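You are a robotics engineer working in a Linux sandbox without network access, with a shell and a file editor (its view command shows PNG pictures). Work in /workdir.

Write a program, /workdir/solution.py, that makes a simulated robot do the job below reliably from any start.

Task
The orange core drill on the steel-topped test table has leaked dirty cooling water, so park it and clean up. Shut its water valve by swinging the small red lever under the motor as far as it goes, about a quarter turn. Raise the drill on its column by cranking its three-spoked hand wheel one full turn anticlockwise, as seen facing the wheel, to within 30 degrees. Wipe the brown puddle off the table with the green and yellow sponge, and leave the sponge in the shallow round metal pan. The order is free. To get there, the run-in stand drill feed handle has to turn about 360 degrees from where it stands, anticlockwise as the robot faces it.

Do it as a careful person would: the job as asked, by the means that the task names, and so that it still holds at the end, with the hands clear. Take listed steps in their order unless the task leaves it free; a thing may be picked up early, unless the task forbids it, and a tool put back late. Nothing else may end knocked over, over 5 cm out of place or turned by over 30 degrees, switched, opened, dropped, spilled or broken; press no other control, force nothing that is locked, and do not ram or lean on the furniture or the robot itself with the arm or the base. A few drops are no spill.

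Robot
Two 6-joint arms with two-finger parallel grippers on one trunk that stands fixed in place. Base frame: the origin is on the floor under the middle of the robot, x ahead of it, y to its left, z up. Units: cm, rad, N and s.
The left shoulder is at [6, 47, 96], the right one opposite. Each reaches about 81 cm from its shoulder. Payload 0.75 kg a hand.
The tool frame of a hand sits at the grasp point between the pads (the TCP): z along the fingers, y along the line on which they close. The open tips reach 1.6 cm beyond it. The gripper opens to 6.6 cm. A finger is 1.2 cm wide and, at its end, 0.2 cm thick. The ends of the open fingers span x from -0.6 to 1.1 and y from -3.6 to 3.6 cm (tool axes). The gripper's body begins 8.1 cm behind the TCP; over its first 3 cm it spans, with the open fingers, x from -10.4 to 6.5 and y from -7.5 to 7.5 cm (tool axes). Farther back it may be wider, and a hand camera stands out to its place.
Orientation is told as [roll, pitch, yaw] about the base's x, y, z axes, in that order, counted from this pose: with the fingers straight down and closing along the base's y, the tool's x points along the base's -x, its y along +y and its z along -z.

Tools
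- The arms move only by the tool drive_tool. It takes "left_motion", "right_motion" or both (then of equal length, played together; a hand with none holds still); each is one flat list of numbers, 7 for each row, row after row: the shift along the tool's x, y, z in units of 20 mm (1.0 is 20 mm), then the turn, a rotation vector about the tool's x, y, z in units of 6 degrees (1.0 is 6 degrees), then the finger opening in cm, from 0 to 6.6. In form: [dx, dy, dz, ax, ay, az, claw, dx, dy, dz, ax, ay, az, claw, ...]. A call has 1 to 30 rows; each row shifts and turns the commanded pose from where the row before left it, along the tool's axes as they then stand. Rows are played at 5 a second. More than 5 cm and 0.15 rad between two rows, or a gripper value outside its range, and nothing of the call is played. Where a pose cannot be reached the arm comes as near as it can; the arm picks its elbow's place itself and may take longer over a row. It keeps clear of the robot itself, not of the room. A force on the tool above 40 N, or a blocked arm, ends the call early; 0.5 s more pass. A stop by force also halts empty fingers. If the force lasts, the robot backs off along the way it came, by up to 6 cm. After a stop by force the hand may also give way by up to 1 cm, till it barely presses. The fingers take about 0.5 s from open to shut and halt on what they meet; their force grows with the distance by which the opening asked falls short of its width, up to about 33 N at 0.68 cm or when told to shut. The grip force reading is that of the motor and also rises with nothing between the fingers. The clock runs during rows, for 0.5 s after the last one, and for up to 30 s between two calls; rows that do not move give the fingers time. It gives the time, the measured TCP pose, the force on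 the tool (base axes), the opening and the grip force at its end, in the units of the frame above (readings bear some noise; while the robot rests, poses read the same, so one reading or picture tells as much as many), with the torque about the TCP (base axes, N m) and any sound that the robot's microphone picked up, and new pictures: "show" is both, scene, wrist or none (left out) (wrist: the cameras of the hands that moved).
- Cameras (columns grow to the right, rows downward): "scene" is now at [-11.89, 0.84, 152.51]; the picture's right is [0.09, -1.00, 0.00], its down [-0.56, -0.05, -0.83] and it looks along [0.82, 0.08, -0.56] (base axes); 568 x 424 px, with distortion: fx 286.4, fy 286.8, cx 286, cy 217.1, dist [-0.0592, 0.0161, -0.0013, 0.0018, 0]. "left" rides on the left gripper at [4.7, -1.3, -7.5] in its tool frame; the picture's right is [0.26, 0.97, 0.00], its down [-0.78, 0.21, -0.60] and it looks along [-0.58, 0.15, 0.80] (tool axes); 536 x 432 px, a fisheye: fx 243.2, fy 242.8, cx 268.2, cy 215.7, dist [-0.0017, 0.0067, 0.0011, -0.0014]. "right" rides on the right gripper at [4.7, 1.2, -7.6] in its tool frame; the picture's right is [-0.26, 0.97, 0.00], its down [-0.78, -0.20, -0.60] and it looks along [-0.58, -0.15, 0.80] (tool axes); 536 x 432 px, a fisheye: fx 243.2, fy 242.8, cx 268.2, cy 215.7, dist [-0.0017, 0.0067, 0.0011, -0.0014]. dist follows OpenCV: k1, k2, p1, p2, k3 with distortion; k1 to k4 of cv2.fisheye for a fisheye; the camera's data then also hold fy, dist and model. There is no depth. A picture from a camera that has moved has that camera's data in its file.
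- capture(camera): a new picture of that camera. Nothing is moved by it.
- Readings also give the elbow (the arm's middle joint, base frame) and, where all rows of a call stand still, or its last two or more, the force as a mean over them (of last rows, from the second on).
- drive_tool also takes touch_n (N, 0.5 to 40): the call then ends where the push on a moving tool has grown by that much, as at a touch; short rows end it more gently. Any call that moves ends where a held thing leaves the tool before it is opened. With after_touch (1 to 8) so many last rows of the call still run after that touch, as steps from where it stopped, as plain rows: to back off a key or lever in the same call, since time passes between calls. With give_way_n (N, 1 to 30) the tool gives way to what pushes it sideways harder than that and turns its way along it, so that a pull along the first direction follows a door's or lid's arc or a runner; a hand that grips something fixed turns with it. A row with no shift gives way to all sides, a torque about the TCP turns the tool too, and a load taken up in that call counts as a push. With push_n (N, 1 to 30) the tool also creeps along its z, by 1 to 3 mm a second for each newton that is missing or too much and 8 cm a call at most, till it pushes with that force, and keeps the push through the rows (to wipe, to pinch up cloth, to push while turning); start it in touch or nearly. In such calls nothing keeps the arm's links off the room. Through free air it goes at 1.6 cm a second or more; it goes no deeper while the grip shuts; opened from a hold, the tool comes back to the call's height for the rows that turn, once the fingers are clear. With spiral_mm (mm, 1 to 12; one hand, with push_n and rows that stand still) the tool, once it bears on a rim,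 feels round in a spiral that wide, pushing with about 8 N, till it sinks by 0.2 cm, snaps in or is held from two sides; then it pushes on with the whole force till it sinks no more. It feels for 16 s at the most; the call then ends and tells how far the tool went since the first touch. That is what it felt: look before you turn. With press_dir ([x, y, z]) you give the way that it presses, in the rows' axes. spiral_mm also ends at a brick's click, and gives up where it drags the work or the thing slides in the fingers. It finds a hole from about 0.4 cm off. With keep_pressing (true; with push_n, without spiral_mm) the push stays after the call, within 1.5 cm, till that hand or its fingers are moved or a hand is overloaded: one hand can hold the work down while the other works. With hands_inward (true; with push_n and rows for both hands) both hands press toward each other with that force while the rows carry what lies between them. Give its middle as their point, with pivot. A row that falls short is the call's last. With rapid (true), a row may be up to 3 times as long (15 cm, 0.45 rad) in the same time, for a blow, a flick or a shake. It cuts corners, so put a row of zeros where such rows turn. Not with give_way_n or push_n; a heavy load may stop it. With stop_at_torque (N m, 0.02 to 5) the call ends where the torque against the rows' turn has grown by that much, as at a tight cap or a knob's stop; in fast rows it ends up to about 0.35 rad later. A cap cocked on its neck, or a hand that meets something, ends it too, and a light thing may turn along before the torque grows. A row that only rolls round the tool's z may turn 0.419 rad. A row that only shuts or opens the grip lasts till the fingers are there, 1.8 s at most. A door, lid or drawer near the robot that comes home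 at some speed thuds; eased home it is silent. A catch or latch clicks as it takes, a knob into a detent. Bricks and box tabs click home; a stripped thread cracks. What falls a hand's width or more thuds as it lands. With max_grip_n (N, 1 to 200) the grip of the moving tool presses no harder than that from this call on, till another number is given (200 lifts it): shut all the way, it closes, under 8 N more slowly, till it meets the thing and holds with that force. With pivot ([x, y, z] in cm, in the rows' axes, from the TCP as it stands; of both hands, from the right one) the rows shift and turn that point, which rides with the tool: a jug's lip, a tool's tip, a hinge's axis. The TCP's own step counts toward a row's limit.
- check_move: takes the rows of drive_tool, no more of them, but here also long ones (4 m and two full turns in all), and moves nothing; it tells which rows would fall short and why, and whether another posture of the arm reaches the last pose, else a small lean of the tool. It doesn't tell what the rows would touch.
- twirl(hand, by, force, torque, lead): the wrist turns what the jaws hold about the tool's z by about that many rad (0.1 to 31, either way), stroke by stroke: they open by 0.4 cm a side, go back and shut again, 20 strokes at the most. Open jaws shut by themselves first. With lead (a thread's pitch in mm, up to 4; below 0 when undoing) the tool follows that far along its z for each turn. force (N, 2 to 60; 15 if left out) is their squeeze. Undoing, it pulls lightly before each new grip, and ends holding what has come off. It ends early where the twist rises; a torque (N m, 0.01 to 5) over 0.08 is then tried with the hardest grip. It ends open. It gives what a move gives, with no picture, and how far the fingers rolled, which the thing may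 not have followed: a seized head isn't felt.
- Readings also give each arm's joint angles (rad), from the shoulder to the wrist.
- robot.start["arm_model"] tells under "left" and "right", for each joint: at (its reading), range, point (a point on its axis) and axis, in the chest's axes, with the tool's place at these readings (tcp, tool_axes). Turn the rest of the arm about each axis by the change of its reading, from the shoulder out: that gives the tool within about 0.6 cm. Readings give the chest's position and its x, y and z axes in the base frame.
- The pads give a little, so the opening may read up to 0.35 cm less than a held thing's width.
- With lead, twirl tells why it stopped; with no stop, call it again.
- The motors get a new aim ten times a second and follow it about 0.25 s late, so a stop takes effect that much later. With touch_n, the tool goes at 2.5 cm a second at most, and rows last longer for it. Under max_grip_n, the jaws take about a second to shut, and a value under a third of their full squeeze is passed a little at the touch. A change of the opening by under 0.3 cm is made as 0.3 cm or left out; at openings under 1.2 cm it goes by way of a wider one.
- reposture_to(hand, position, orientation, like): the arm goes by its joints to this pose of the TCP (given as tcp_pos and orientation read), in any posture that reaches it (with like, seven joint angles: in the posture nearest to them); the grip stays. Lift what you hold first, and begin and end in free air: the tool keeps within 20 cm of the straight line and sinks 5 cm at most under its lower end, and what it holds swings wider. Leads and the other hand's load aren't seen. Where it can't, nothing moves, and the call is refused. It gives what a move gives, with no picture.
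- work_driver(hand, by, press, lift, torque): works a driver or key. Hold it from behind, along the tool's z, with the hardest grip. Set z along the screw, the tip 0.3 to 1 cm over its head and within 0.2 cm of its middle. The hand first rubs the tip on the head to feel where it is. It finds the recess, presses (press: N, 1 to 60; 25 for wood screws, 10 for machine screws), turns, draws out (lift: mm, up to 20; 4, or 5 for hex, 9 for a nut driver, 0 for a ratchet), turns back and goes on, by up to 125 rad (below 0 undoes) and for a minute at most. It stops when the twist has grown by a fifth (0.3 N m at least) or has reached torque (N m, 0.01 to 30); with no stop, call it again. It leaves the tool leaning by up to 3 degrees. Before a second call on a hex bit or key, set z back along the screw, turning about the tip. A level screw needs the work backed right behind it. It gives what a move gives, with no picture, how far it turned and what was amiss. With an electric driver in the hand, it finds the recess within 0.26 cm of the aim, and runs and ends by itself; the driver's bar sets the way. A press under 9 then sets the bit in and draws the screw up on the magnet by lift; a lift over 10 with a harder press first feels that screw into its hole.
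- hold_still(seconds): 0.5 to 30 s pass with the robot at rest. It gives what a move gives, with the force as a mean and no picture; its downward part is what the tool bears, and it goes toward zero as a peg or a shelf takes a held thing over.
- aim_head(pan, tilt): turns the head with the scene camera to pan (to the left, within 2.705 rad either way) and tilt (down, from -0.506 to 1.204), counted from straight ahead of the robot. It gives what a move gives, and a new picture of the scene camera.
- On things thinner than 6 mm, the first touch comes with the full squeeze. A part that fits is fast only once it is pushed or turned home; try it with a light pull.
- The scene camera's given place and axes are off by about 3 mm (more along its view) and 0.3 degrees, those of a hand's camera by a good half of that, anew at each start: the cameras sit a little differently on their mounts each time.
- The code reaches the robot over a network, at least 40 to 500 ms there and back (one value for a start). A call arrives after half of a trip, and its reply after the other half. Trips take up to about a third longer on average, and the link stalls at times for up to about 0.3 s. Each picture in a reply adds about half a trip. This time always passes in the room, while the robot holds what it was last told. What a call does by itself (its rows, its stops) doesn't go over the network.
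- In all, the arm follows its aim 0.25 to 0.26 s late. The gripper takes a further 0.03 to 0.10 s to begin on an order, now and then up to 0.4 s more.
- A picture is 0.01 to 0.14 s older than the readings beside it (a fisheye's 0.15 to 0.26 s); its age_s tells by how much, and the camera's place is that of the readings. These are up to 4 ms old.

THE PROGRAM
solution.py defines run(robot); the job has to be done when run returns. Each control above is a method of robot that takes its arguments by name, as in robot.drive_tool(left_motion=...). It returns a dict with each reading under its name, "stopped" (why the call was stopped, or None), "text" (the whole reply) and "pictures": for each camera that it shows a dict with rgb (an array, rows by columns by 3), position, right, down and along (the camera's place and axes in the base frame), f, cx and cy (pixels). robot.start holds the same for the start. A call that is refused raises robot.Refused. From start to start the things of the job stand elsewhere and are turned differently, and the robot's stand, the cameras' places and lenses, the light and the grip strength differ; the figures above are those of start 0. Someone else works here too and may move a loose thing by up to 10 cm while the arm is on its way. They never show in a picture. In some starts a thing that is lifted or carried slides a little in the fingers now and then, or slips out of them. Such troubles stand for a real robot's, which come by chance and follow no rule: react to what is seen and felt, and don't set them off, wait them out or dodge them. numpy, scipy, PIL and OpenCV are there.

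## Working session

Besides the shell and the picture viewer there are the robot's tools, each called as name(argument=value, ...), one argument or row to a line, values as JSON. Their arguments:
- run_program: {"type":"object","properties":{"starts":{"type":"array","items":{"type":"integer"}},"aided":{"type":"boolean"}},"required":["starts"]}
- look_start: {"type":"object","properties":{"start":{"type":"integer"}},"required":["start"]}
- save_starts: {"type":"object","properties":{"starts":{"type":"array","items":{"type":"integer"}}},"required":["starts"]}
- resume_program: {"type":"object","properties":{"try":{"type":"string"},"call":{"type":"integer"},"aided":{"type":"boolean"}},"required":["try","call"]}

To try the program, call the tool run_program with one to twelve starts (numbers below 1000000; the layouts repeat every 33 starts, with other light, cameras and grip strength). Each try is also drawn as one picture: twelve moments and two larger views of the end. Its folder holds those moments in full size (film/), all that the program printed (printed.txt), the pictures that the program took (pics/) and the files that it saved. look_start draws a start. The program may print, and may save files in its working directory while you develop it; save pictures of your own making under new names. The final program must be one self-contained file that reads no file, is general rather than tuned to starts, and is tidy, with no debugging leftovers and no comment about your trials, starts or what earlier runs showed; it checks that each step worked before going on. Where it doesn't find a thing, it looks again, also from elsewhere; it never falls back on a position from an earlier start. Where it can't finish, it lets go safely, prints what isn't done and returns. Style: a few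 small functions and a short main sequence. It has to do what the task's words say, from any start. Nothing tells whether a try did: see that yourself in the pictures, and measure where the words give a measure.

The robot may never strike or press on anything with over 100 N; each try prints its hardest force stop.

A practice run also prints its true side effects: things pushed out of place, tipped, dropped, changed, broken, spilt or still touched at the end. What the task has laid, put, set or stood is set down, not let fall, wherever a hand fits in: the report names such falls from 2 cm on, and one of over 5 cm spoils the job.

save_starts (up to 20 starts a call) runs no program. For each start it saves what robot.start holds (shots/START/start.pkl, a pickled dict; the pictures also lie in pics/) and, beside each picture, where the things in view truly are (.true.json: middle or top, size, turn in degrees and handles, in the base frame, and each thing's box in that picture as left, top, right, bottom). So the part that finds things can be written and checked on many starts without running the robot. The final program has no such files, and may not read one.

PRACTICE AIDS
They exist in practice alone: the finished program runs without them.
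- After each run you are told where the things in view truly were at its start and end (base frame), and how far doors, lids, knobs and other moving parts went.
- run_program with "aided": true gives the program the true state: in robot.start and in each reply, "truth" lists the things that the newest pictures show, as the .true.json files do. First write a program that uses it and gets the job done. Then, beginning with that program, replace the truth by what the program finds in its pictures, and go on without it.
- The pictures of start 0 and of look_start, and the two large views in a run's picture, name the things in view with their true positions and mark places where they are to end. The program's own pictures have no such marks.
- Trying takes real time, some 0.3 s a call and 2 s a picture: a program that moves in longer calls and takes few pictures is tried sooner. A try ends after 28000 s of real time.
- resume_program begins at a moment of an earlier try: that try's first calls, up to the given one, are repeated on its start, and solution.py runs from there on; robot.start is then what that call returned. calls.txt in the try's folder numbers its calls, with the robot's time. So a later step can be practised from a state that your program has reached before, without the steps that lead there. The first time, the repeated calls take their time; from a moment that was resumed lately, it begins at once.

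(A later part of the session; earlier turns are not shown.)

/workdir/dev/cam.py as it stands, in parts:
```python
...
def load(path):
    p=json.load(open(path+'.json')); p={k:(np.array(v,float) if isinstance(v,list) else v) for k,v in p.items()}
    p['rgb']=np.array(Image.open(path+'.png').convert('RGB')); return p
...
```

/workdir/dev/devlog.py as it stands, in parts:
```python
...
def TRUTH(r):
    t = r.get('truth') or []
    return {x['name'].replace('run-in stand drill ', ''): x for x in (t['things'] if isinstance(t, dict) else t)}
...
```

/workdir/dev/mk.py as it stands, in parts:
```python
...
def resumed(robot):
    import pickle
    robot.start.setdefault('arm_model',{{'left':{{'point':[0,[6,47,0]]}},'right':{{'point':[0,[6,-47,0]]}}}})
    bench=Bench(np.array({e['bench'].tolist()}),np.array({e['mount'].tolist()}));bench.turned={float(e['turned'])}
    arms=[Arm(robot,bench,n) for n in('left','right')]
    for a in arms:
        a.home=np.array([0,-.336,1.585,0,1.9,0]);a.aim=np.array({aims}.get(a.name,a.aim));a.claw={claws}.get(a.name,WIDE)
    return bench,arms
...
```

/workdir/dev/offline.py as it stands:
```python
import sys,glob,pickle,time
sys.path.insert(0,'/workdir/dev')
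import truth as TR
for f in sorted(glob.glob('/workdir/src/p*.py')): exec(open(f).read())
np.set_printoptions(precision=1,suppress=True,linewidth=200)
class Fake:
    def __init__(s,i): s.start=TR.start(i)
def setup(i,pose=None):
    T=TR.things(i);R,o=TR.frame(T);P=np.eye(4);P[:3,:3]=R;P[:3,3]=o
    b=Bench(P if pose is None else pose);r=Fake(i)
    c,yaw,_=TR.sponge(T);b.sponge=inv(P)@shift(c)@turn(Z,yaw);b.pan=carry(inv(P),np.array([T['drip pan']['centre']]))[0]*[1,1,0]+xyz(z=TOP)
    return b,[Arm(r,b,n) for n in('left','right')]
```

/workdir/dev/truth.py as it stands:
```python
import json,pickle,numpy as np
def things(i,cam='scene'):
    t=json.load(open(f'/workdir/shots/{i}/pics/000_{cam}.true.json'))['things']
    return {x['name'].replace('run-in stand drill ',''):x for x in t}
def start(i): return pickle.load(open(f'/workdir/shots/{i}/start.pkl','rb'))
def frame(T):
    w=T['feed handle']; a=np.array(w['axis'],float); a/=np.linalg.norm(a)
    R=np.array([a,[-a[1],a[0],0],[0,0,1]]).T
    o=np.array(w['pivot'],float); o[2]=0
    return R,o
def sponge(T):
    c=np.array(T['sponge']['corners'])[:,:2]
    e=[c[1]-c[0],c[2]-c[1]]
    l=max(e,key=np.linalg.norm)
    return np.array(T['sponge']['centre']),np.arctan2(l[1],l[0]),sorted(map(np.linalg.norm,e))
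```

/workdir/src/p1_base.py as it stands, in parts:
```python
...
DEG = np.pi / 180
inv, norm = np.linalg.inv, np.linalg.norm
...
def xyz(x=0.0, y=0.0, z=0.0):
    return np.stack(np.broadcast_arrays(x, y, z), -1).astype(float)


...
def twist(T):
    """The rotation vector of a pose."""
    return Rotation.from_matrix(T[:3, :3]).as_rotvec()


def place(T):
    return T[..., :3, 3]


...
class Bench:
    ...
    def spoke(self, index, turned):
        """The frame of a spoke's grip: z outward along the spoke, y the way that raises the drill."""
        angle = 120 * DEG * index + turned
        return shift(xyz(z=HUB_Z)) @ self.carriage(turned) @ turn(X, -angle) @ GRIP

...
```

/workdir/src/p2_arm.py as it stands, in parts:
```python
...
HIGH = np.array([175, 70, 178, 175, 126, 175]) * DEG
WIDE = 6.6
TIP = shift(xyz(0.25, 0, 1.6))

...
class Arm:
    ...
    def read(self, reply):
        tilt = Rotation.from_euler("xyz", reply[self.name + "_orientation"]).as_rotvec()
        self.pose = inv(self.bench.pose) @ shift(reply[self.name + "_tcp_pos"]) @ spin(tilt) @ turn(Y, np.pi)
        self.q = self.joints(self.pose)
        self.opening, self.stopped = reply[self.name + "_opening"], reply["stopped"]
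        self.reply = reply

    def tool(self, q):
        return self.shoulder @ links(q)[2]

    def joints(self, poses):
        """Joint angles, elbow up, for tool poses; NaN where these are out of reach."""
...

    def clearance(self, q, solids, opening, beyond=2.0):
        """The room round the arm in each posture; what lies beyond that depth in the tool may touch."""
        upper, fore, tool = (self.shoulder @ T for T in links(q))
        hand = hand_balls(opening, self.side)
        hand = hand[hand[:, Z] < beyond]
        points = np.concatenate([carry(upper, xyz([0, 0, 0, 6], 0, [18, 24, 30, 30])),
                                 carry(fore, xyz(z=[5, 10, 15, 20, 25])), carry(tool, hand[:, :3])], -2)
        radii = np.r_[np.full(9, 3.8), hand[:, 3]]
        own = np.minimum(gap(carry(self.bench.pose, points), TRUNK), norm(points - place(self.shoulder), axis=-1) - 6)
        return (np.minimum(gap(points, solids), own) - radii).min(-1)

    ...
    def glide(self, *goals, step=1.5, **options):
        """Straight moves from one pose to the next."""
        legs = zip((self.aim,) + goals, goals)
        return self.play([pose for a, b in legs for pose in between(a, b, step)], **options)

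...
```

```bash
cd /workdir; cat > dev/a1.py <<'E'
import pickle,sys
exec(open('/workdir/dev/offline.py').read())
L=pickle.load(open('runs/009_start0/log.pkl','rb'))
b,(l,r)=setup(0,L[0]['bench'])
def jac(arm,q):
    T=arm.tool(q);J=[]
    for i in range(6):
        d=np.zeros(6);d[i]=1e-5
        U=arm.tool(q+d);J.append(np.r_[(place(U)-place(T))/100,twist(U@inv(T))]/1e-5)
    return np.array(J).T
np.set_printoptions(precision=2)
for e in L:
    q=e['q'];J=jac(r,q);R=inv(e['bench'])[:3,:3]
    w=np.r_[R@e['r']['right_force'],R@e['r']['right_ft_torque']]
    print('%.1f'%e['r']['clock'],'dq',(e['qaim']-q)/DEG,'tau',J.T@w,'F',w[:3].round(0),e['r']['right_opening'],(e['r']['stopped'] or '')[:20])
E
python3 dev/a1.py
```

```text
35.5 dq [-0.   -0.    0.01 -0.06 -0.05  0.  ] tau [-0.09 -2.46 -0.39 -0.11  0.32  0.02] F [-6. -4.  1.] 1.69 
36.8 dq [ 1.38 -0.05  0.11 -0.31 -0.37  0.2 ] tau [-4.28 -2.06 -1.62  0.09  0.71  0.08] F [ 5. -7.  4.] 1.69 
38.0 dq [ 2.82 -0.01  0.   -0.19 -0.48  0.1 ] tau [-8.17 -2.23 -1.05  0.46  1.74  0.03] F [  5. -14.   3.] 1.69 
39.6 dq [-0.06  0.01 -0.1   0.08 -0.31 -0.23] tau [ 1.3  -2.75 -2.38 -0.35  0.47  0.2 ] F [-1.  3.  5.] 1.69 
40.9 dq [-1.37  0.09 -0.28  0.54  0.06 -0.8 ] tau [ 4.95 -2.59 -0.82 -0.41 -0.52  0.21] F [-10.   5.   1.] 1.69 
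42.2 dq [-2.78 -0.02 -0.22  0.78  0.   -1.13] tau [10.34 -2.78 -1.51 -0.98 -1.68  0.29] F [-12.  14.   3.] 1.69 
43.8 dq [ 0.12 -0.01 -0.22  0.69 -0.29 -1.17] tau [-0.48 -2.34 -0.99 -0.05  0.17  0.13] F [-3. -3.  2.] 1.69 
44.9 dq [ 0.09  0.63 -0.29  0.6  -0.44 -1.16] tau [-2.36 -4.33 -0.3   0.2   1.4   0.09] F [-11. -10.   0.] 1.69 
45.9 dq [ 0.11  1.16 -0.26  0.74 -0.47 -1.34] tau [-0.28 -5.94 -1.84 -0.03  1.41  0.22] F [-12.  -5.   4.] 1.69 
47.2 dq [ 0.02 -0.03 -0.12  0.06 -0.59 -0.67] tau [-0.   -1.16 -0.29  0.17  0.43  0.15] F [-3. -1.  0.] 1.69 
48.2 dq [ 0.07 -0.58 -0.19  0.2  -0.46 -0.87] tau [-0.29 -1.59 -1.49  0.04  0.57  0.24] F [1. 1. 3.] 1.69 
49.3 dq [ 0.08 -1.17 -0.19  0.17 -0.44 -0.89] tau [ 1.64  1.63 -0.66  0.04 -0.55  0.35] F [7. 6. 1.] 1.69 
50.5 dq [ 0.14  0.11 -0.33  0.38 -0.33 -1.16] tau [-1.55 -2.56 -0.93  0.14  0.47  0.25] F [-3. -5.  2.] 1.69 
51.4 dq [ 0.15  0.1   0.23  0.51 -0.36 -1.32] tau [ 0.32 -3.51 -4.42 -0.59  0.2   0.33] F [ 8.  4. 10.] 1.69 
52.2 dq [ 0.14  0.13  0.83  0.28 -0.43 -1.14] tau [ 0.11 -2.41 -5.1  -0.83 -0.45  0.43] F [15.  6. 11.] 1.69 
53.2 dq [ 0.19  0.19 -0.4   0.32 -0.33 -1.24] tau [-2.52 -3.74 -0.64  0.28  1.5   0.27] F [-8. -8.  0.] 1.69 
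54.2 dq [ 0.18  0.18 -0.91 -0.03 -0.3  -0.97] tau [-2.69 -2.47  2.98  1.14  1.96  0.16] F [-20. -13.  -7.] 1.69 
55.0 dq [ 0.15  0.15 -1.39 -0.38 -0.28 -0.64] tau [-1.97 -1.35  4.84  1.29  2.55  0.04] F [-27. -13. -13.] 1.69 
56.0 dq [ 0.18  0.14 -0.19 -0.31 -0.21 -0.74] tau [ 0.38 -3.11 -2.58 -0.2   0.28  0.32] F [1. 1. 6.] 1.69 
56.9 dq [ 0.08  0.14  0.05  0.52 -0.29  0.23] tau [-1.05 -3.29 -1.34 -0.27  0.83  0.02] F [-4. -4.  2.] 1.69 
57.8 dq [ 0.04  0.17  0.1   2.03 -0.34  0.36] tau [-0.17 -2.69 -2.93 -1.    0.48 -0.3 ] F [4. 2. 6.] 1.68 
58.9 dq [ 0.07  0.11  0.09 -1.59 -0.37 -0.05] tau [ 0.05 -3.31 -0.98  0.31  1.02  0.46] F [-8. -3.  1.] 1.68 
59.9 dq [ 0.24  0.04 -0.28 -1.55 -0.41 -1.55] tau [-1.28 -4.13 -0.56  0.66  1.23  0.63] F [-11.  -7.   1.] 1.69 
60.8 dq [ 0.37 -0.12 -0.34 -2.   -0.26 -2.39] tau [-1.05 -2.91  1.32  1.28  1.27  0.9 ] F [-16.  -9.  -4.] 1.69 
61.8 dq [ 0.22 -0.15 -0.03  0.63 -0.41 -1.06] tau [-1.93 -2.9  -0.21  0.36  1.12  0.24] F [-8. -7.  0.] 1.68 
62.6 dq [ 0.08 -0.11 -0.11  0.28  0.78 -1.26] tau [-2.39 -1.03 -1.58  0.21  0.02  0.44] F [ 6. -3.  4.] 1.67 
63.5 dq [-0.1  -0.39 -0.07 -0.01  0.92 -1.96] tau [-1.4  -0.05 -1.83  0.22 -0.73  0.52] F [11.  0.  5.] 1.68 
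64.5 dq [ 0.28 -0.19 -0.09 -0.   -1.44 -2.12] tau [-0.09 -5.35 -1.24  0.15  2.01  0.47] F [-14.  -5.   1.] 1.68 
65.3 dq [ 0.53  0.1   0.02 -0.78 -1.79 -1.44] tau [-0.54 -4.82 -0.53  0.54  1.94  0.56] F [-15.  -6.  -0.] 1.67 
66.2 dq [ 0.86  0.41  0.05 -0.87 -1.56 -0.59] tau [-2.36 -6.63 -0.65  0.26  2.77  0.2 ] F [-19. -11.  -0.] 1.64 
67.2 dq [ 0.47  0.15 -0.05 -0.04  0.46 -1.2 ] tau [-2.99 -2.96 -2.44  0.28  0.59  0.47] F [ 4. -4.  6.] 1.64 
68.3 dq [ 0.49  0.08 -0.07  0.32  0.28  1.24] tau [-2.34 -3.78 -1.94 -0.4   0.78 -0.23] F [-1. -6.  5.] 1.64 
69.3 dq [ 0.48 -0.06 -0.02  0.53 -0.05  3.59] tau [-2.33 -1.98 -1.4  -1.03  0.4  -0.93] F [ 3. -4.  4.] 1.64 
70.5 dq [ 0.5  -0.02 -0.01  0.16 -0.09 -1.88] tau [-2.52 -1.95 -1.61  0.31  0.75  0.5 ] F [ 3. -4.  3.] 1.64 
71.6 dq [ 0.44 -0.04  0.11 -0.32 -0.19 -3.89] tau [-2.3  -2.4  -1.88  0.75  0.59  1.04] F [ 2. -4.  3.] 1.66 
72.7 dq [ 0.43 -0.01  0.09 -0.52 -0.13 -4.99] tau [-2.95 -2.46 -1.01  1.22  1.21  1.25] F [-2. -6.  1.] 1.72 
73.9 dq [ 0.48 -0.03  0.    0.03 -0.15 -1.38] tau [-2.33 -2.12 -1.89  0.25  0.24  0.44] F [ 4. -4.  5.] 1.66 
76.3 dq [ 0.53  0.01 -0.02 -0.02 -0.08 -1.86] tau [-0.07 -0.38  0.09  0.09  0.13  0.04] F [-2. -1. -0.] 6.6 
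77.4 dq [-0.28 -0.02 -0.    0.15 -0.07 -0.37] tau [-0.82 -2.38 -0.42  0.07  0.89  0.05] F [-6. -4.  1.] 6.6 
78.4 dq [-0.2  -0.05 -0.07  0.47  0.03 -0.19] tau [ 0.65 -1.52 -1.24 -0.48  0.16 -0.12] F [-0.  1.  2.] 6.6 
79.5 dq [-0.38 -0.08 -0.04 -0.28  0.05  0.56] tau [-0.58 -1.8  -0.23 -0.12  0.45 -0.09] F [-5. -3.  0.] 6.6 
80.5 dq [ 0.06 -0.02 -0.12  0.02  0.08  0.35] tau [ 0.09 -2.37 -1.55 -0.25  0.22  0.09] F [-1. -1.  4.] 6.6 
81.5 dq [-0.1  -0.03 -0.18  0.04 -0.12  0.12] tau [-1.57 -2.41  0.13  0.07  0.81 -0.09] F [-7. -6. -0.] 6.6 
82.7 dq [ 0.12 -0.09 -0.11  0.27  0.01  0.04] tau [ 0.05 -2.52 -1.69 -0.22  0.73  0.12] F [-2.  0.  3.] 6.6 
83.7 dq [-0.01 -1.    0.01 -0.04 -0.05  0.24] tau [ 0.3   0.52 -0.93 -0.18 -0.73  0.07] F [6. 3. 3.] 6.6 
84.8 dq [-0.02 -1.76  0.01 -0.47  0.06  0.44] tau [ 1.    3.57 -0.4  -0.33 -1.54 -0.1 ] F [14.  7.  2.] 6.6 
85.8 dq [ 0.   -2.35 -0.12 -0.03 -0.05  0.1 ] tau [ 0.29  5.14  1.17  0.19 -1.54  0.02] F [13.  5. -2.] 6.6 
86.8 dq [ 0.03 -1.47 -0.18  0.08  0.09  0.14] tau [ 0.05  3.15  0.88  0.07 -0.78 -0.09] F [ 7.  3. -2.] 6.6 
87.9 dq [-0.03 -0.73 -0.05 -0.03 -0.01  0.14] tau [-1.23 -0.34  0.47  0.24  0.26  0.02] F [-2. -3. -1.] 6.6 
88.9 dq [-0.    0.07 -0.12  0.04  0.06  0.11] tau [-0.76 -2.07 -0.72 -0.15  0.79 -0.05] F [-4. -3.  1.] 6.6 
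89.8 dq [-0.08  0.04  0.2  -0.16 -0.    0.16] tau [-0.21 -2.68 -2.5  -0.59 -0.01 -0.03] F [3. 0. 6.] 6.6 
90.6 dq [-0.04  0.06  0.02  0.74  0.08 -0.71] tau [ 0.57 -2.86 -2.84 -0.55  0.04  0.11] F [3. 2. 6.] 6.6 
91.5 dq [-0.09  0.    0.29  0.37  0.07 -0.16] tau [ 0.24 -2.87 -2.76 -0.7   0.53 -0.05] F [2. 2. 6.] 6.6 
92.3 dq [-0.06  0.04 -0.61  0.29  0.13 -0.07] tau [-1.02 -0.99  1.3   0.25  0.9  -0.14] F [-9. -5. -3.] 6.6 
93.2 dq [-0.06 -0.03 -0.49  0.11  0.11  0.18] tau [-1.2  -1.45  2.73  0.68  1.6  -0.07] F [-17.  -8.  -6.] 6.6 
94.1 dq [-0.1  -0.02 -0.63  0.11  0.11  0.22] tau [-1.23 -2.    2.15  0.68  1.35  0.04] F [-16.  -9.  -5.] 6.6 
```

```bash
cd /workdir; cat > dev/a2.py <<'E'
import pickle,sys
exec(open('/workdir/dev/offline.py').read())
L=pickle.load(open('runs/009_start0/log.pkl','rb'))
b,(l,r)=setup(0,L[0]['bench'])
def jac(arm,q):
    T=arm.tool(q);J=[]
    for i in range(6):
        d=np.zeros(6);d[i]=1e-5
        U=arm.tool(q+d);J.append(np.r_[(place(U)-place(T))/100,twist(U@inv(T))]/1e-5)
    return np.array(J).T
np.set_printoptions(precision=3)
Js=[jac(r,e['q']) for e in L];R=inv(L[0]['bench'])[:3,:3]
W=np.array([np.r_[R@e['r']['right_force'],R@e['r']['right_ft_torque']] for e in L]);D=np.array([e['qaim']-e['q'] for e in L])
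def model(x,mode):
    K=np.exp(x[:6]);bias=x[6:12];out=[]
    for J,d in zip(Js,D):
        tau=-K*d+bias
        if mode==0: w=np.linalg.solve(J@J.T+np.diag([np.exp(x[12])]*3+[np.exp(x[13])]*3),J@tau)
        if mode==1:
            f=np.linalg.solve(J[:3]@J[:3].T+np.exp(x[12])*np.eye(3),J[:3]@tau)
            t=np.linalg.solve(J[3:]@J[3:].T+np.exp(x[13])*np.eye(3),J[3:]@(tau-J[:3].T@f));w=np.r_[f,t]
        out.append(w)
    return np.array(out)
for mode in (0,1):
    fit=least_squares(lambda x:((model(x,mode)-W)/[3,3,3,.2,.2,.2]).ravel(),np.r_[np.log([185,185,260,33,55,15]),np.zeros(6),-6,-2])
    x=fit.x;print(mode,np.exp(x[:6]),x[6:12],np.exp(x[12:]),(model(x,mode)-W).std(0),W.std(0))
A=np.c_[D/DEG,np.ones(len(D))];c=np.linalg.lstsq(A,W,rcond=None)[0];print(c,(A@c-W).std(0))
print(-inv(Js[0].T).T*DEG)
E
python3 dev/a2.py
```

```text
0 [193.735 141.506 261.416 109.267 254.197  95.581] [-0.493 -2.64  -1.227  0.113 -1.022  0.164] [0.    5.647] [3.595 2.864 2.11  0.126 0.194 0.326] [8.972 5.364 3.884 0.339 0.225 0.372]
1 [191.94  145.847 274.405  96.959 263.916  91.713] [-0.66  -2.658 -1.144 -0.144 -1.074  0.354] [0.001 4.888] [3.608 3.043 2.053 0.126 0.196 0.327] [8.972 5.364 3.884 0.339 0.225 0.372]
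[[ 3.943 -4.934  0.143 -0.076  0.082  0.242]
 [-7.604 -4.035  1.435 -0.011  0.073  0.092]
 [17.915  8.631 10.57   0.1    0.166  0.165]
 [ 3.8    1.465  1.412 -0.16  -0.05  -0.036]
 [ 7.903  0.249  1.485 -0.073  0.309  0.474]
 [-0.594 -0.038 -0.011 -0.228 -0.003 -0.041]
 [-1.144 -1.452  3.255  0.027  0.12   0.188]] [3.248 2.426 1.831 0.116 0.179 0.294]
[[ 0.02  -0.034  0.    -0.001 -0.001  0.007]
 [-0.053 -0.032  0.005 -0.001  0.003  0.006]
 [ 0.079  0.047  0.05   0.002  0.007 -0.01 ]
 [-0.017 -0.044 -0.068 -0.005 -0.039  0.022]
 [ 0.03  -0.022  0.027 -0.004  0.012  0.02 ]
 [ 0.023  0.051  0.084 -0.012  0.037 -0.024]]
```

```bash
cd /workdir; python3 - <<'E'
import re
s=open('src/p2_arm.py').read()
s=s.replace("""WIDE = 6.6
""","""STIFFNESS = np.array([190, 160, 260, 50, 60, 20]) * 100.0
FRICTION = np.array([1.0, 3.8, 2.6, 0.3, 0.4, 0.15]) * 100.0
WIDE = 6.6
""")
s=s.replace("""    def clearance(self, q,""","""    def straining(self, pose, force):
        \"\"\"The aim that makes the soft joints push with this force while the tool is held at the pose.\"\"\"
        q = self.joints(pose)
        levers = (place(self.tool(q + 1e-4 * np.eye(6))) - place(self.tool(q))) / 1e-4
        return self.tool(q + levers @ force / STIFFNESS)

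    def clearance(self, q,""")
open('src/p2_arm.py','w').write(s)
E
cat > src/p4_drill.py <<'E'


# ---------------------------------------------------------------- the hand wheel

def drag(q, path):
    """The force that the joints' friction adds at each step of a path."""
    return np.abs(np.diff(q, axis=-2)) @ FRICTION / norm(np.diff(place(path), axis=-2), axis=-1)


def crank(arm, index, until):
    """Turns the wheel by the gripped spoke, pushing along the rim as hard as it takes to keep it moving."""
    bench, push = arm.bench, 18.0
    hold = inv(bench.spoke(index, bench.turned)) @ arm.pose
    while bench.turned < until - 3 * DEG and push < 45:
        hold[:3, 3] = place(inv(bench.spoke(index, bench.turned)) @ arm.pose)
        angles = np.linspace(bench.turned, min(bench.turned + 15 * DEG, until), 7)
        spokes = bench.spoke(index, angles)
        path = spokes @ hold
        forces = (push + drag(arm.joints(path), path))[:, None] * spokes[1:, :3, Y]
        ran = arm.glide(*map(arm.straining, path[1:], forces), step=1.0)
        near = bench.turned + np.arange(-30, 60, 0.5) * DEG
        bench.turned = near[norm(place(bench.spoke(index, near) @ hold) - place(arm.pose), axis=1).argmin()]
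        push += np.clip(0.5 * (angles[-1] - bench.turned) / DEG, -4, 4)
        print('   push %.1f drag %.1f turned %.1f'%(push, norm(forces[-1])-push, bench.turned/DEG), place(hold), twist(inv(bench.spoke(index, bench.turned)@hold)@arm.pose)/DEG)
        if not ran or arm.opening < 1:
            break
    arm.glide(arm.pose)
E
cat > dev/e7.py <<'E'
def run(robot):
    bench,(L,R)=resumed(robot)
    R.glide(R.pose)
    for k in range(4):
        robot.capture(camera='scene')
        if bench.turned<115*DEG: crank(R,0,120*DEG)
    robot.capture(camera='scene')
E
python3 dev/mk.py e7.py 008 10
```

```text
(no output)
```

resume_program(
  try="008_start0",
  call=10,
  aided=true,
)

```text
start 0: the program ran to its end; ended at 53 s after 14 calls; force stops 4, the hardest at 40 N; side effects: runner drill feed is still touched; sponge was laid on the spill, not wiped over it; picture: runs/010_start0/film.png
truly, at the start (base frame, cm): run-in stand drill water valve middle [73.3, -32.5, 92.1], turned to 80.0 degrees (shut 0.0, open 80.0); run-in stand drill feed handle middle [66.2, -24.2, 108.5], turned to 0.1 degrees (shut 0.0, open 360.0); sponge middle [65.9, 25.9, 73.6]; drip pan middle [51.5, 28.0, 73.5], turned -90.0 degrees
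truly, at the end (base frame, cm): run-in stand drill water valve middle [73.3, -32.5, 92.7], turned to 80.0 degrees (shut 0.0, open 80.0); run-in stand drill feed handle middle [66.2, -24.2, 109.1], turned to -23.7 degrees (shut 0.0, open 360.0); sponge middle [65.9, 25.9, 73.6]; drip pan middle [51.5, 28.0, 73.5], turned -90.0 degrees; run-in stand drill switch middle [75.3, -26.2, 123.9], turned to -25.0 degrees (shut -25.0, open 25.0); run-in stand drill carriage lock middle [75.0, -13.4, 109.6], turned to -0.0 degrees (shut 0.0, open 180.0); run-in stand drill carriage middle [75.0, -31.3, 111.1], slid to 0.58 (shut 0.0, open 26.0); run-in stand drill spindle middle [75.0, -38.0, 88.6], turned to 0.0 degrees (shut 0.0, open 360.0); run-in stand drill cord middle [85.4, -15.0, 85.0]
truly, parts that move: run-in stand drill water valve turns from 0 (shut) to 80 (open) degrees: 80 at the start, 80 to 80 on the way, 80 at the end; run-in stand drill feed handle turns from 0 (shut) to 360 (open) degrees: 0.1 at the start, -23.8 to 0.1 on the way, -23.7 at the end; run-in stand drill switch turns from -25 (shut) to 25 (open) degrees: -25 at the start, -25 to -25 on the way, -25 at the end; run-in stand drill carriage slides from 0 (shut) to 260 (open) mm: 0.1 at the start, 0.1 to 5.8 on the way, 5.8 at the end; run-in stand drill carriage lock turns from 0 (shut) to 180 (open) degrees: 0 at the start, 0 to 0 on the way, -0 at the end; run-in stand drill spindle turns from 0 (shut) to 360 (open) degrees: 0 at the start, 0 to 0 on the way, 0 at the end
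 35.5 r                        n1 at [-11.1  -1.  124.5] lag [-0.  0.  0.] F [-6 -4  1] op 1.7 q [  31   17   78 -118   36  117]   
 38.7 r crank                  n15 at [-11.1   0.9 124.5] lag [-1.8 10.7 -5.7] F [1 4 2] op 1.7 q [  31   18   77 -119   32  112] wheel -7 stopped in row 12 (right hand): the force on the tool passed its limit at 40 N (the readin 
   push 22.0 drag 10.5 turned 7.0 [ 0.9 -1.   0.8] [-2.7  0.3  0.8]
 39.5 r crank                  n1 at [-11.1   0.9 124.5] lag [ 0.  0. -0.] F [0 2 1] op 1.7 q [  31   18   77 -120   32  112] wheel -7  
 43.0 r crank                  n16 at [-11.1   2.9 124.4] lag [-1.8 10.6 -7.6] F [5 7 4] op 1.7 q [  32   18   75 -121   27  106] wheel -13 stopped in row 14 (right hand): the force on the tool passed its limit at 40 N (the readin 
   push 22.0 drag 11.2 turned 14.0 [ 0.8 -1.   0.7] [-3.3 -0.   0.5]
 43.9 r crank                  n1 at [-11.1   2.8 124.4] lag [ 0.  0. -0.] F [6 7 4] op 1.7 q [  32   18   75 -121   27  106] wheel -13  
 47.4 r crank                  n17 at [-11.2   4.5 124. ] lag [-1.8 10.7 -9.4] F [11  8  6] op 1.7 q [  32   18   75 -121   23  101] wheel -19 stopped in row 14 (right hand): the force on the tool passed its limit at 40 N (the readin 
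   push 22.0 drag 12.2 turned 20.5 [ 0.8 -1.   0.6] [-2.9 -0.5  0.9]
 48.2 r crank                  n1 at [-11.2   4.5 124.1] lag [ 0.  0. -0.] F [11  7  3] op 1.7 q [  32   18   75 -122   23  102] wheel -19  
 52.0 r crank                  n18 at [-11.3   5.9 123.7] lag [ -1.9  10.6 -11.1] F [5 5 2] op 1.7 q [  32   19   74 -120   18   95] wheel -24 stopped in row 15 (right hand): the force on the tool passed its limit at 40 N (the readin 
   push 22.0 drag 13.2 turned 26.0 [ 0.7 -1.1  0.5] [-3.3 -0.3  0.6]
 52.8 r crank                  n1 at [-11.3   5.8 123.7] lag [ 0.  0. -0.] F [7 5 4] op 1.7 q [  32   19   74 -121   18   96] wheel -24
```

```bash
cd /workdir; python3 - <<'E'
import pickle
L=pickle.load(open('runs/010_start0/log.pkl','rb'))
print(L[1]['r']['text'][:1500])
print(L[3]['r']['stopped'])
E
cat > dev/e7.py <<'E'
def run(robot):
    bench,(L,R)=resumed(robot)
    R.glide(R.pose)
    robot.capture(camera='scene')
    P=R.pose
    for F in range(4,48,4):
        ok=R.glide(R.straining(P,xyz(y=F)),step=.4)
        r=robot.hold_still(seconds=.6);R.read(r)
        print(F,'mean',np.array(r['right_force']),np.array(r['right_ft_torque'])*100,'dq',(R.joints(R.aim)-R.q)/DEG,TRUTH(r).get('feed handle',{}).get('now'))
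        if not ok:break
E
python3 dev/mk.py e7.py 008 10
```

```text
clock: 38.7
left_tcp_pos: [29.98, 46.94, 115.81]
left_orientation: [0.0, 0.011, 0.0]
left_force: [0.5, -0.3, 0.5]
left_ft_torque: [0.01, -0.04, -0.03]
left_opening: 6.6
left_grip_force: 0.1
left_joint angles: [0.003, -0.335, 0.0, 1.585, 0.0, 1.904, 0.003]
left_elbow: [1.7, 46.99, 126.32]
right_tcp_pos: [63.77, -22.69, 124.52]
right_orientation: [-2.667, -1.346, 2.712]
right_force: [1.1, 4.4, 2.1]
right_ft_torque: [-0.14, 0.13, -0.05]
right_opening: 1.69
right_grip_force: 33.1
right_joint angles: [0.546, 0.309, 0.0, 1.335, -2.086, 0.559, 1.948]
right_elbow: [18.71, -39.3, 122.79]
right joints allow a turn about the tool's z of: [1.047, -5.061]
chest position: [-0.03, -0.01, 96.0]
chest axes: [[1.0, 0.0001, 0.0005], [-0.0001, 1.0, 0.0001], [-0.0005, -0.0001, 1.0]]
head pan, tilt: [0.094, 0.597]
stops so far: 1, the hardest at 40 N
stopped in row 12 (right hand): the force on the tool passed its limit at 40 N (the readings are from after the stop); the commanded pose is now the measured one
stopped in row 14 (right hand): the force on the tool passed its limit at 40 N (the readings are from after the stop); the commanded pose is now the measured one
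```

resume_program(
  try="008_start0",
  call=10,
  aided=true,
)

```text
start 0: the program ran to its end; ended at 64 s after 24 calls; force stops 0; side effects: runner drill feed is still touched; sponge was laid on the spill, not wiped over it; picture: runs/011_start0/film.png
truly, at the start (base frame, cm): run-in stand drill water valve middle [73.3, -32.5, 92.1], turned to 80.0 degrees (shut 0.0, open 80.0); run-in stand drill feed handle middle [66.2, -24.2, 108.5], turned to 0.1 degrees (shut 0.0, open 360.0); sponge middle [65.9, 25.9, 73.6]; drip pan middle [51.5, 28.0, 73.5], turned -90.0 degrees
truly, at the end (base frame, cm): run-in stand drill water valve middle [73.3, -32.5, 92.3], turned to 80.0 degrees (shut 0.0, open 80.0); run-in stand drill feed handle middle [66.2, -24.2, 108.6], turned to -6.0 degrees (shut 0.0, open 360.0); sponge middle [65.9, 25.9, 73.6]; drip pan middle [51.5, 28.0, 73.5], turned -90.0 degrees; run-in stand drill switch middle [75.3, -26.2, 123.4], turned to -25.0 degrees (shut -25.0, open 25.0); run-in stand drill carriage middle [75.0, -31.3, 110.7], slid to 0.15 (shut 0.0, open 26.0); run-in stand drill carriage lock middle [75.0, -13.4, 109.1], turned to -0.0 degrees (shut 0.0, open 180.0); run-in stand drill spindle middle [75.0, -38.0, 88.2], turned to 0.0 degrees (shut 0.0, open 360.0)
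truly, parts that move: run-in stand drill water valve turns from 0 (shut) to 80 (open) degrees: 80 at the start, 80 to 80 on the way, 80 at the end; run-in stand drill feed handle turns from 0 (shut) to 360 (open) degrees: 0.1 at the start, -6.1 to 0.1 on the way, -6 at the end; run-in stand drill switch turns from -25 (shut) to 25 (open) degrees: -25 at the start, -25 to -25 on the way, -25 at the end; run-in stand drill carriage slides from 0 (shut) to 260 (open) mm: 0.1 at the start, 0.1 to 1.5 on the way, 1.5 at the end; run-in stand drill carriage lock turns from 0 (shut) to 180 (open) degrees: 0 at the start, 0 to 0 on the way, -0 at the end; run-in stand drill spindle turns from 0 (shut) to 360 (open) degrees: 0 at the start, 0 to 0 on the way, 0 at the end
              n3 at [-11.1  -1.  124.5] lag [-0.2  1.  -0.3] F [-2 -2  3] op 1.7 q [  31   17   78 -118   36  117]   
4 mean [-3.4 -2.7  2.2] [ 23. -33. -64.] dq [ 0.7  0.2  0.  -0.  -0.8 -0.2] -0.3
 39.4 r                        n3 at [-11.1  -0.9 124.5] lag [-0.4  1.9 -0.6] F [-7 -8  1] op 1.7 q [  31   17   78 -118   36  117]   
8 mean [-5.1 -7.5  1.5] [ 20. -46. -60.] dq [ 1.4  0.5 -0.  -0.3 -1.  -0.1] -0.4
 41.9 r                        n3 at [-11.1  -0.8 124.5] lag [-0.6  2.8 -0.9] F [-4 -9  6] op 1.7 q [  31   17   78 -119   35  117]   
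12 mean [-3.  -9.2  5.6] [ 29.  -6. -66.] dq [ 2.1  0.6 -0.  -0.1 -1.6 -0.3] -0.7
 44.5 r                        n3 at [-11.1  -0.7 124.5] lag [-0.8  3.6 -1.2] F [ -7 -16   4] op 1.7 q [  31   17   78 -119   35  117]   
16 mean [ -5.6 -13.7   4.7] [ 22. -19. -67.] dq [ 2.8  0.9  0.  -0.2 -1.5  0.1] -1.3
 47.0 r                        n3 at [-11.1  -0.4 124.5] lag [-1.1  4.4 -1.5] F [  4 -13   9] op 1.7 q [  31   17   78 -120   34  117]   
20 mean [  5.4 -12.8   9.2] [  9.  -5. -70.] dq [ 3.6  1.2 -0.1  0.3 -1.5  0.1] -2.0
 49.5 r                        n3 at [-11.1  -0.3 124.5] lag [-1.3  5.2 -1.8] F [  0 -20   8] op 1.7 q [  31   17   78 -120   34  117]   
24 mean [ -1.7 -19.8   7.3] [  5.  -3. -61.] dq [ 4.2  1.4 -0.1  0.3 -2.   0.4] -2.5
 52.0 r                        n3 at [-11.1  -0.1 124.5] lag [-1.6  6.  -2.2] F [ -2 -24   8] op 1.7 q [  31   17   78 -120   33  117]   
28 mean [ -0.9 -24.1   7.5] [ -3.  -5. -67.] dq [ 4.9  1.6  0.   0.2 -2.1  0.8] -3.0
 54.6 r                        n3 at [-11.1   0.2 124.5] lag [-1.9  6.6 -2.5] F [ -7 -31   5] op 1.7 q [  31   17   77 -120   32  116]   
32 mean [ -6.5 -30.5   6. ] [-29. -21. -66.] dq [ 5.6  1.8  0.2  0.1 -1.7  1.8] -4.2
 57.2 r                        n3 at [-11.1   0.4 124.6] lag [-2.3  7.4 -2.8] F [  7 -27  13] op 1.7 q [  31   17   77 -120   32  115]   
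36 mean [  5.9 -27.2  13.1] [-20.  12. -64.] dq [ 6.3  1.9  0.4  0.  -2.2  2.1] -4.6
 59.7 r                        n3 at [-11.1   0.7 124.5] lag [-2.6  8.1 -3.1] F [  1 -32  12] op 1.7 q [  31   17   77 -121   31  115]   
40 mean [  2.  -32.6  11.9] [-41.   5. -74.] dq [ 7.   2.1  0.5  0.3 -2.1  2.3] -5.5
 62.4 r                        n3 at [-11.1   0.8 124.5] lag [-3.   8.9 -3.4] F [-5 -1  0] op 1.7 q [  31   17   77 -122   31  115]  stopped in row 3 (right hand): the arm was blocked (hand on something outside); the comman 
44 mean [-0.3 -0.2  0.9] [-19.  22.  51.] dq [ 0.   0.  -0.   0.  -0.1 -0.1] -6.0
```

```bash
cd /workdir; ls runs; for r in runs/00[1-4]*; do echo == $r; wc -l $r/printed.txt; done; cat dev/e2.py | head -60; cut -c1-220 runs/002*/printed.txt | head -70
```

```text
002_start1
004_start0
005_start0
006_start0
007_start0
008_start0
009_start0
010_start0
011_start0
== runs/002_start1
== runs/004_start0
40 runs/004_start0/printed.txt
def run(robot):
    R=H(robot,'right')
    T=truth(robot.start); w=T['feed handle']; piv=np.array(w['pivot'])
    O=tool(0,90)
    def at(th,r,x,hub): return np.array([x,piv[1]+r*np.sin(D(th)),hub+r*np.cos(D(th))])
    hub=piv[2]
    R.go([45,-35,112],tool(0,60),claw=0)
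    R.go(at(-15,15,55,hub),O,show='both')
    R.go(at(-15,15,64.5,hub),O,show='both')
    k=0.;th=-15
    while th<345:
        r=R.path([(at(t,15,64.5,hub+k*(t-th)),O) for t in th+np.arange(1,6)*6.],show='scene'); th+=30
        w=truth(r)['feed handle']; hub=w['pivot'][2]
        if abs(w['now'])>20:k=(hub-piv[2])/abs(w['now'])
        print('   th',th,'wheel',w['now'],'hub',hub,'k*360',k*360)
        if r['stopped']: break
    R.go(R.p+[-10,0,0],O,show='both')
    r=robot.hold_still(seconds=5)
    r=robot.capture(camera='scene'); print(truth(r)['feed handle'],truth(r).get('water valve'))wc: runs/002_start1/printed.txt: No such file or directory
cut: 'runs/002*/printed.txt': No such file or directory
```

```bash
cd /workdir; cut -c1-220 runs/004*/printed.txt; ls runs/005*; cut -c1-220 runs/005*/printed.txt | head -50; cat dev/e3.py
```

```text
dict_keys(['stopped', 'text', 'clock', 'left_tcp_pos', 'left_orientation', 'left_force', 'left_ft_torque', 'left_opening', 'left_grip_force', 'left_joint angles', 'left_elbow', 'right_tcp_pos', 'right_orientation', 'righ
[{'name': 'run-in stand drill water valve', 'centre': [73.3, -32.5, 92.1], 'handles': [[73.3, -32.3, 90.8]], 'moves': 'turns', 'axis': [-1.0, 0.0, 0.0], 'pivot': [73.4, -33.0, 94.2], 'now': 80.0, 'shut_open': [0.0, 80.0]
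right t 1.0 cmd [ 30.1 -47.  115.8] err [-0.01  0.    0.  ] rot [0. 0. 0.] F [-0.8, 0.7, -2.1] op 6.6 0.1 q [0, -19, 0, 91, 0, 109, 0] 
right t 2.0 cmd [ 30.1 -47.  115.8] err [-0.01  0.    0.01] rot [ 0.   0.1 -0. ] F [-0.8, 0.3, -1.4] op 6.6 0.1 q [0, -19, 0, 91, 0, 109, 0] 
right t 4.5 cmd [ 42. -35. 100.] err [-0.14 -0.2   0.62] rot [ 0.7 -0.1 -1.1] F [0.0, 1.6, 5.5] op 6.6 0.0 q [33, -18, 0, 139, -85, 29, 103] 
clock: 4.5
left_tcp_pos: [30.01, 46.95, 115.81]
left_orientation: [0.0, 0.009, 0.001]
left_force: [-0.3, 0.5, -1.1]
left_ft_torque: [-0.02, -0.24, -0.01]
left_opening: 6.6
left_grip_force: 0.1
left_joint angles: [0.002, -0.337, 0.0, 1.585, 0.0, 1.901, 0.003]
left_elbow: [1.7, 46.99, 126.32]
right_tcp_pos: [41.86, -35.2, 100.62]
right_orientation: [0.023, -1.049, -0.039]
right_force: [0.0, 1.6, 5.5]
right_ft_torque: [-0.15, -0.05, -0.41]
right_opening: 6.6
right_grip_force: 0.0
right_joint angles: [0.572, -0.307, 0.0, 2.433, -1.482, 0.501, 1.801]
right_elbow: [3.11, -48.8, 126.39]
right joints allow a turn about the tool's z of: [1.222, -4.887]
chest position: [0.01, 0.0, 96.0]
chest axes: [[1.0, 0.0, 0.0], [0.0, 1.0, 0.0], [0.0, 0.0, 1.0]]
head pan, tilt: [0.094, 0.597]
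dict_keys(['stopped', 'text', 'clock', 'left_tcp_pos', 'left_orientation', 'left_force', 'left_ft_torque', 'left_opening', 'left_grip_force', 'left_joint angles', 'left_elbow', 'right_tcp_pos', 'right_orientation', 'righ
right t 5.7 cmd [ 42. -35. 100.] err [-0.11 -0.07  0.49] rot [ 0.2 -0.6 -0.3] F [-0.5, -0.4, 4.5] op 6.6 0.0 q [33, -17, 0, 140, -87, 28, 105] 
right t 6.7 cmd [ 42. -35. 100.] err [-0.12 -0.07  0.46] rot [ 0.2 -0.6 -0.2] F [-1.3, -0.3, 3.9] op 6.6 0.1 q [33, -17, 0, 140, -87, 28, 105] 
right t 8.5 cmd [ 52. -33.  88.] err [-0.31 -0.06  0.08] rot [-0.2  0.7  0.3] F [-9.9, -3.3, 7.2] op 6.6 0.1 q [27, 19, 0, 130, -139, 38, 158] 
right t 10.1 cmd [ 62. -35.  88.] err [-0.32 -0.01  0.02] rot [-0.   0.4  0.1] F [-13.4, -2.1, 4.4] op 6.6 0.0 q [18, 29, 0, 110, -144, 27, 155] 
right t 12.4 cmd [ 50. -25. 105.] err [ 0.16 -0.09 -1.9 ] rot [-1.6  1.5 -0.1] F [0.9, -0.8, -9.1] op 0.0 26.3 q [39, 3, 0, 111, -69, 36, 86] 
right t 15.1 cmd [ 40. -45. 115.] err [-0.07  0.09  0.14] rot [-0.1 -0.2  0.1] F [-13.8, -0.5, -12.7] op 6.59 0.1 q [4, -1, 0, 74, 0, 107, 3] 
left t 18.1 cmd [ 55.  30. 100.] err [-0.42  0.35 -0.08] rot [0.3 0.5 0.4] F [-19.9, 7.0, -4.8] op 6.6 0.0 q [19, 25, 0, 67, 0, 79, -1] 
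left t 19.9 cmd [58. 28. 88.] err [0.01 0.09 0.24] rot [ 0.1 -0.4  0. ] F [6.0, -1.6, 5.8] op 6.6 0.1 q [20, 37, 0, 69, 0, 64, 0] 
left t 21.4 cmd [60. 28. 82.] err [ 0.22 -0.11  0.2 ] rot [0.2 0.  0.1] F [4.2, -1.6, 5.4] op 6.6 0.1 q [19, 41, 0, 77, 0, 43, -1] 
left t 23.1 cmd [52. 18. 88.] err [ 0.2   0.26 -0.35] rot [ 0.4 -0.1  0.1] F [-22.5, 13.8, -1.4] op 6.6 0.0 q [32, 44, 0, 58, 0, 79, 2] 
left t 25.6 cmd [ 40.  10. 120.] err [  4.52   2.99 -12.16] rot [ 0.6 -0.1  3.5] F [-7.3, 8.2, -3.8] op 6.6 0.0 q [42, 45, 0, 14, -1, 120, 5] 
left t 28.9 cmd [ 40.  10. 120.] err [  4.6    2.91 -13.02] rot [1.3 0.7 4.2] F [-1.7, 0.7, -2.0] op 6.6 0.1 q [42, 45, 0, 18, -1, 119, -85] 
left t 32.3 cmd [ 40.  10. 120.] err [  4.73   3.05 -12.83] rot [1.3 0.3 3.8] F [9.5, -3.4, 0.8] op 6.6 0.1 q [21, 17, 0, 105, 102, 69, -123] 
calls.txt
film
film.png
pics
printed.txt
solution.py
right t 2.4 cmd [ 45. -35. 112.] err [-0.18 -0.19  0.52] rot [ 0.3 -0.1 -0.4] F [1.1, 0.1, 7.8] op 0.0 26.0 q [29, -21, 0, 118, -46, 36, 56] 
right t 4.2 cmd [ 55.  -28.1 123. ] err [-0.34 -0.1  -0.49] rot [-0.3  1.  -0.1] F [-10.7, -8.5, -5.3] op 0.0 26.2 q [33, -3, 0, 99, -98, 34, 100] 
right t 5.8 cmd [ 64.5 -28.1 123. ] err [-0.37  0.15 -0.29] rot [-0.5  0.5 -0. ] F [-16.6, -6.0, -4.4] op 0.0 25.6 q [27, 13, 0, 79, -92, 27, 92] 
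right t 7.2 cmd [ 64.5 -20.3 123. ] err [ 0.2  -6.53 -0.41] rot [-0.3  1.  -1.6] F [12.5, 8.5, 3.6] op 0.0 0.1 q [28, 16, 0, 75, -89, 30, 89] stopped in row 4 (right hand): the force on the tool passed its limit at 40 N 
   th 15 wheel -4.1 hub 108.6 k*360 0.0
right t 8.7 cmd [ 54.5 -20.3 123. ] err [ 0.55 -6.08 -0.6 ] rot [-0.8  1.3 -1.4] F [14.7, 8.1, 5.3] op 0.0 0.1 q [36, 0, 0, 96, -96, 37, 97] 
{'name': 'run-in stand drill feed handle', 'centre': [66.2, -24.2, 108.6], 'handles': [[63.2, -23.1, 123.6], [63.2, -37.7, 102.0], [63.2, -11.8, 100.2]], 'moves': 'turns', 'axis': [1.0, 0.0, 0.0], 'pivot': [75.0, -24.2, 
def run(robot):
    R=H(robot,'right')
    T=truth(robot.start); w=T['feed handle']; piv=np.array(w['pivot'])
    O=tool(10,60)
    def at(th,r,x,hub): return np.array([x,piv[1]+r*np.sin(D(th)),hub+r*np.cos(D(th))])
    hub=piv[2]
    R.go([45,-35,112],tool(0,60),claw=0)
    R.go(at(-12,17,55,hub),O)
    R.go(at(-12,17,64,hub),O,show='both',step=1)
    th=-12
    while th<40:
        r=R.path([(at(t,17,64,hub+t*9/360),O) for t in th+np.arange(1,4)*1.]); th+=3
        w=truth(r)['feed handle']
        print('   th',th,'wheel',w['now'],'hub',w['pivot'][2],r['right_ft_torque'])
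        if r['stopped']: break
    robot.capture(camera='right')
    R.go(R.p+[-10,0,0],O,show='both')
    r=robot.hold_still(seconds=5)
    r=robot.capture(camera='scene'); print(truth(r)['feed handle'])
```

```bash
cd /workdir; cut -c1-200 runs/006*/printed.txt | head -50; python3 -c "
import sys;sys.path.insert(0,'dev');import truth as T,json
for k,v in T.things(0).items(): print(k,v)
"
```

```text
right t 2.4 cmd [ 45. -35. 112.] err [-0.18 -0.19  0.52] rot [ 0.3 -0.1 -0.4] F [1.1, 0.1, 7.8] op 0.0 26.0 q [29, -21, 0, 118, -46, 36, 56] 
right t 4.4 cmd [ 55.  -27.7 125.1] err [-0.38  0.09 -0.29] rot [-0.5  0.2 -0.2] F [-13.8, -6.5, -13.4] op 0.0 26.2 q [28, 2, 0, 70, -20, 51, 22] 
right t 6.9 cmd [ 64.  -27.7 125.1] err [-0.28  0.29 -0.24] rot [-0.3  0.3  0.4] F [-23.0, -8.6, -18.6] op 0.0 25.5 q [22, 23, 0, 39, -12, 59, 12] 
right t 8.3 cmd [ 64.  -26.9 125.1] err [-0.09 -0.1  -0.19] rot [-0.4  0.2  0.2] F [-24.2, -12.6, -18.9] op 0.0 25.5 q [23, 25, 0, 37, -13, 60, 13] 
   th -9 wheel 0.1 hub 108.5 [0.22, -0.4, 0.15]
right t 9.5 cmd [ 64.  -26.  125.3] err [ 0.2  -0.89  0.08] rot [-0.5 -0.  -0.9] F [-24.5, -16.1, -18.5] op 0.0 25.6 q [23, 27, 0, 33, -14, 62, 13] 
   th -6 wheel 0.2 hub 108.5 [0.23, -0.37, 0.21]
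right t 10.8 cmd [ 64.  -25.1 125.4] err [ 0.37 -1.55  0.25] rot [-0.6 -0.4 -1.6] F [-21.9, -16.8, -16.4] op 0.0 26.1 q [23, 29, 0, 29, -15, 64, 14] 
   th -3 wheel 0.2 hub 108.5 [0.24, -0.37, 0.22]
right t 12.0 cmd [ 64.  -24.2 125.5] err [ 0.51 -2.31  0.27] rot [-1.2 -0.1 -2.2] F [-22.5, -20.4, -14.4] op 0.0 25.8 q [24, 32, 0, 23, -16, 67, 13] 
   th 0 wheel 0.2 hub 108.5 [0.29, -0.39, 0.52]
right t 13.3 cmd [ 64.  -23.3 125.6] err [ 0.61 -3.11  0.37] rot [-1.7 -0.3 -2.8] F [-15.4, -20.6, -8.1] op 0.0 25.6 q [24, 34, 0, 18, -17, 70, 13] 
   th 3 wheel 0.0 hub 108.5 [0.25, -0.31, 0.58]
right t 14.3 cmd [ 64.  -22.4 125.6] err [ 0.66 -3.91  0.44] rot [-1.7 -0.5 -3.1] F [-10.5, -20.4, -3.9] op 0.0 26.0 q [25, 35, 0, 17, -17, 70, 13] 
   th 6 wheel -0.1 hub 108.5 [0.21, -0.23, 0.52]
right t 15.6 cmd [ 64.  -21.5 125.5] err [ 0.65 -4.74  0.52] rot [-2.  -0.9 -3.9] F [0.0, -17.3, 5.4] op 0.0 25.2 q [25, 35, 0, 16, -18, 71, 14] 
   th 9 wheel -0.3 hub 108.5 [0.15, 0.11, 0.51]
right t 16.4 cmd [ 64.  -20.7 125.4] err [ 0.67 -5.61  0.59] rot [-1.9 -1.  -4. ] F [4.2, -13.8, 10.2] op 0.0 25.9 q [25, 35, 0, 16, -19, 70, 14] 
   th 12 wheel -0.4 hub 108.5 [0.02, 0.64, 0.43]
right t 17.6 cmd [ 64.  -19.8 125.3] err [ 0.7  -6.19  0.79] rot [-1.8 -1.4 -4.4] F [-6.3, -22.8, 0.4] op 0.0 25.1 q [25, 36, 0, 15, -19, 71, 15] 
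   th 15 wheel -1.4 hub 108.5 [0.22, -0.13, 0.67]
right t 18.4 cmd [ 64.  -18.9 125.1] err [ 0.69 -7.    0.98] rot [-1.8 -1.4 -4.3] F [-5.4, -21.6, 2.0] op 0.0 25.6 q [25, 36, 0, 15, -19, 71, 15] 
   th 18 wheel -1.5 hub 108.5 [0.12, 0.23, 0.45]
right t 19.7 cmd [ 64.  -18.1 124.9] err [ 0.68 -7.77  1.2 ] rot [-1.7 -1.6 -5.2] F [-5.5, -23.7, 3.9] op 0.0 24.9 q [26, 36, 0, 15, -20, 71, 16] 
   th 21 wheel -1.7 hub 108.5 [0.13, 0.36, 0.51]
right t 20.9 cmd [ 64.  -17.3 124.6] err [ 0.7  -8.52  1.47] rot [-1.5 -1.7 -5.5] F [-3.1, -23.9, 7.8] op 0.0 25.3 q [26, 37, 0, 14, -21, 71, 16] 
   th 24 wheel -2.0 hub 108.5 [0.08, 0.73, 0.41]
right t 22.2 cmd [ 64.  -16.5 124.3] err [ 0.9  -7.81  0.77] rot [-1.8 -1.7 -5.1] F [2.4, -19.4, 4.9] op 0.0 25.2 q [28, 39, 0, 11, -22, 72, 17] 
   th 27 wheel -6.7 hub 108.7 [0.04, 0.67, 0.4]
right t 23.4 cmd [ 64.  -15.7 124. ] err [ 0.5  -8.15  2.  ] rot [-0.8 -2.8 -5.1] F [1.3, -19.7, 8.8] op 0.0 25.7 q [28, 39, 0, 11, -22, 71, 18] 
   th 30 wheel -8.6 hub 108.7 [0.13, 0.77, 0.3]
right t 24.7 cmd [ 64.  -14.9 123.6] err [ 0.49 -8.83  2.39] rot [-0.8 -3.1 -5.5] F [0.9, -22.9, 11.7] op 0.0 25.6 q [28, 39, 0, 11, -23, 71, 18] 
   th 33 wheel -8.9 hub 108.7 [0.1, 0.54, 0.36]
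right t 25.9 cmd [ 64.  -14.2 123.2] err [ 0.47 -9.36  2.79] rot [-0.7 -3.3 -5.9] F [-0.5, -25.1, 12.4] op 0.0 25.4 q [29, 39, 0, 10, -24, 71, 19] 
   th 36 wheel -9.6 hub 108.7 [0.04, 0.75, 0.36]
right t 27.1 cmd [ 64.  -13.5 122.7] err [ 0.48 -9.94  3.25] rot [-0.6 -3.6 -6. ] F [-1.7, -27.3, 15.4] op 0.0 24.8 q [29, 39, 0, 11, -24, 71, 19] 
   th 39 wheel -10.0 hub 108.7 [0.06, 0.74, 0.39]
right t 28.4 cmd [ 64.  -12.8 122.2] err [ -0.25 -10.07   5.9 ] rot [ 2.1 -6.5 -6.2] F [-9.1, -32.5, 13.2] op 0.0 25.2 q [30, 36, 0, 15, -25, 67, 23] 
   th 42 wheel -13.2 hub 108.8 [0.53, 0.2, 0.45]
right t 30.0 cmd [ 54.  -12.8 122.2] err [-0.38 -2.81 -1.77] rot [-1.1  1.   0.2] F [16.4, 14.6, 10.7] op 0.0 26.1 q [43, 14, 0, 63, -35, 55, 39] 
{'name': 'run-in stand drill feed handle', 'centre': [66.2, -24.2, 109.2], 'handles': [[63.2, -17.4, 122.5], [63.2, -39.2, 108.4], [63.2, -16.0, 96.6]], 'moves': 'turns', 'axis': [1.0, 0.0, 0.0], 'piv
water valve {'name': 'run-in stand drill water valve', 'centre': [73.3, -32.5, 92.1], 'handles': [[73.3, -32.3, 90.8]], 'moves': 'turns', 'axis': [-1.0, 0.0, 0.0], 'pivot': [73.4, -33.0, 94.2], 'now': 80.0, 'shut_open': [0.0, 80.0], 'box': [397, 221, 406, 234]}
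feed handle {'name': 'run-in stand drill feed handle', 'centre': [66.2, -24.2, 108.5], 'handles': [[63.2, -24.2, 123.5], [63.2, -37.2, 101.0], [63.2, -11.2, 101.0]], 'moves': 'turns', 'axis': [1.0, 0.0, 0.0], 'pivot': [75.0, -24.2, 108.5], 'now': 0.1, 'shut_open': [0.0, 360.0], 'box': [337, 142, 440, 233]}
sponge {'name': 'sponge', 'centre': [65.9, 25.9, 73.6], 'corners': [[70.9, 23.9, 72.3], [69.7, 29.7, 72.3], [60.9, 27.9, 74.9], [62.1, 22.1, 72.3]], 'top_z': 75.2, 'box': [230, 258, 249, 282]}
drip pan {'name': 'drip pan', 'centre': [51.5, 28.0, 73.5], 'size': [14.0, 14.0, 3.0], 'yaw': -90.0, 'tilt': 0, 'foot_top_z': [72.0, 75.0], 'box': [204, 280, 245, 318]}
```

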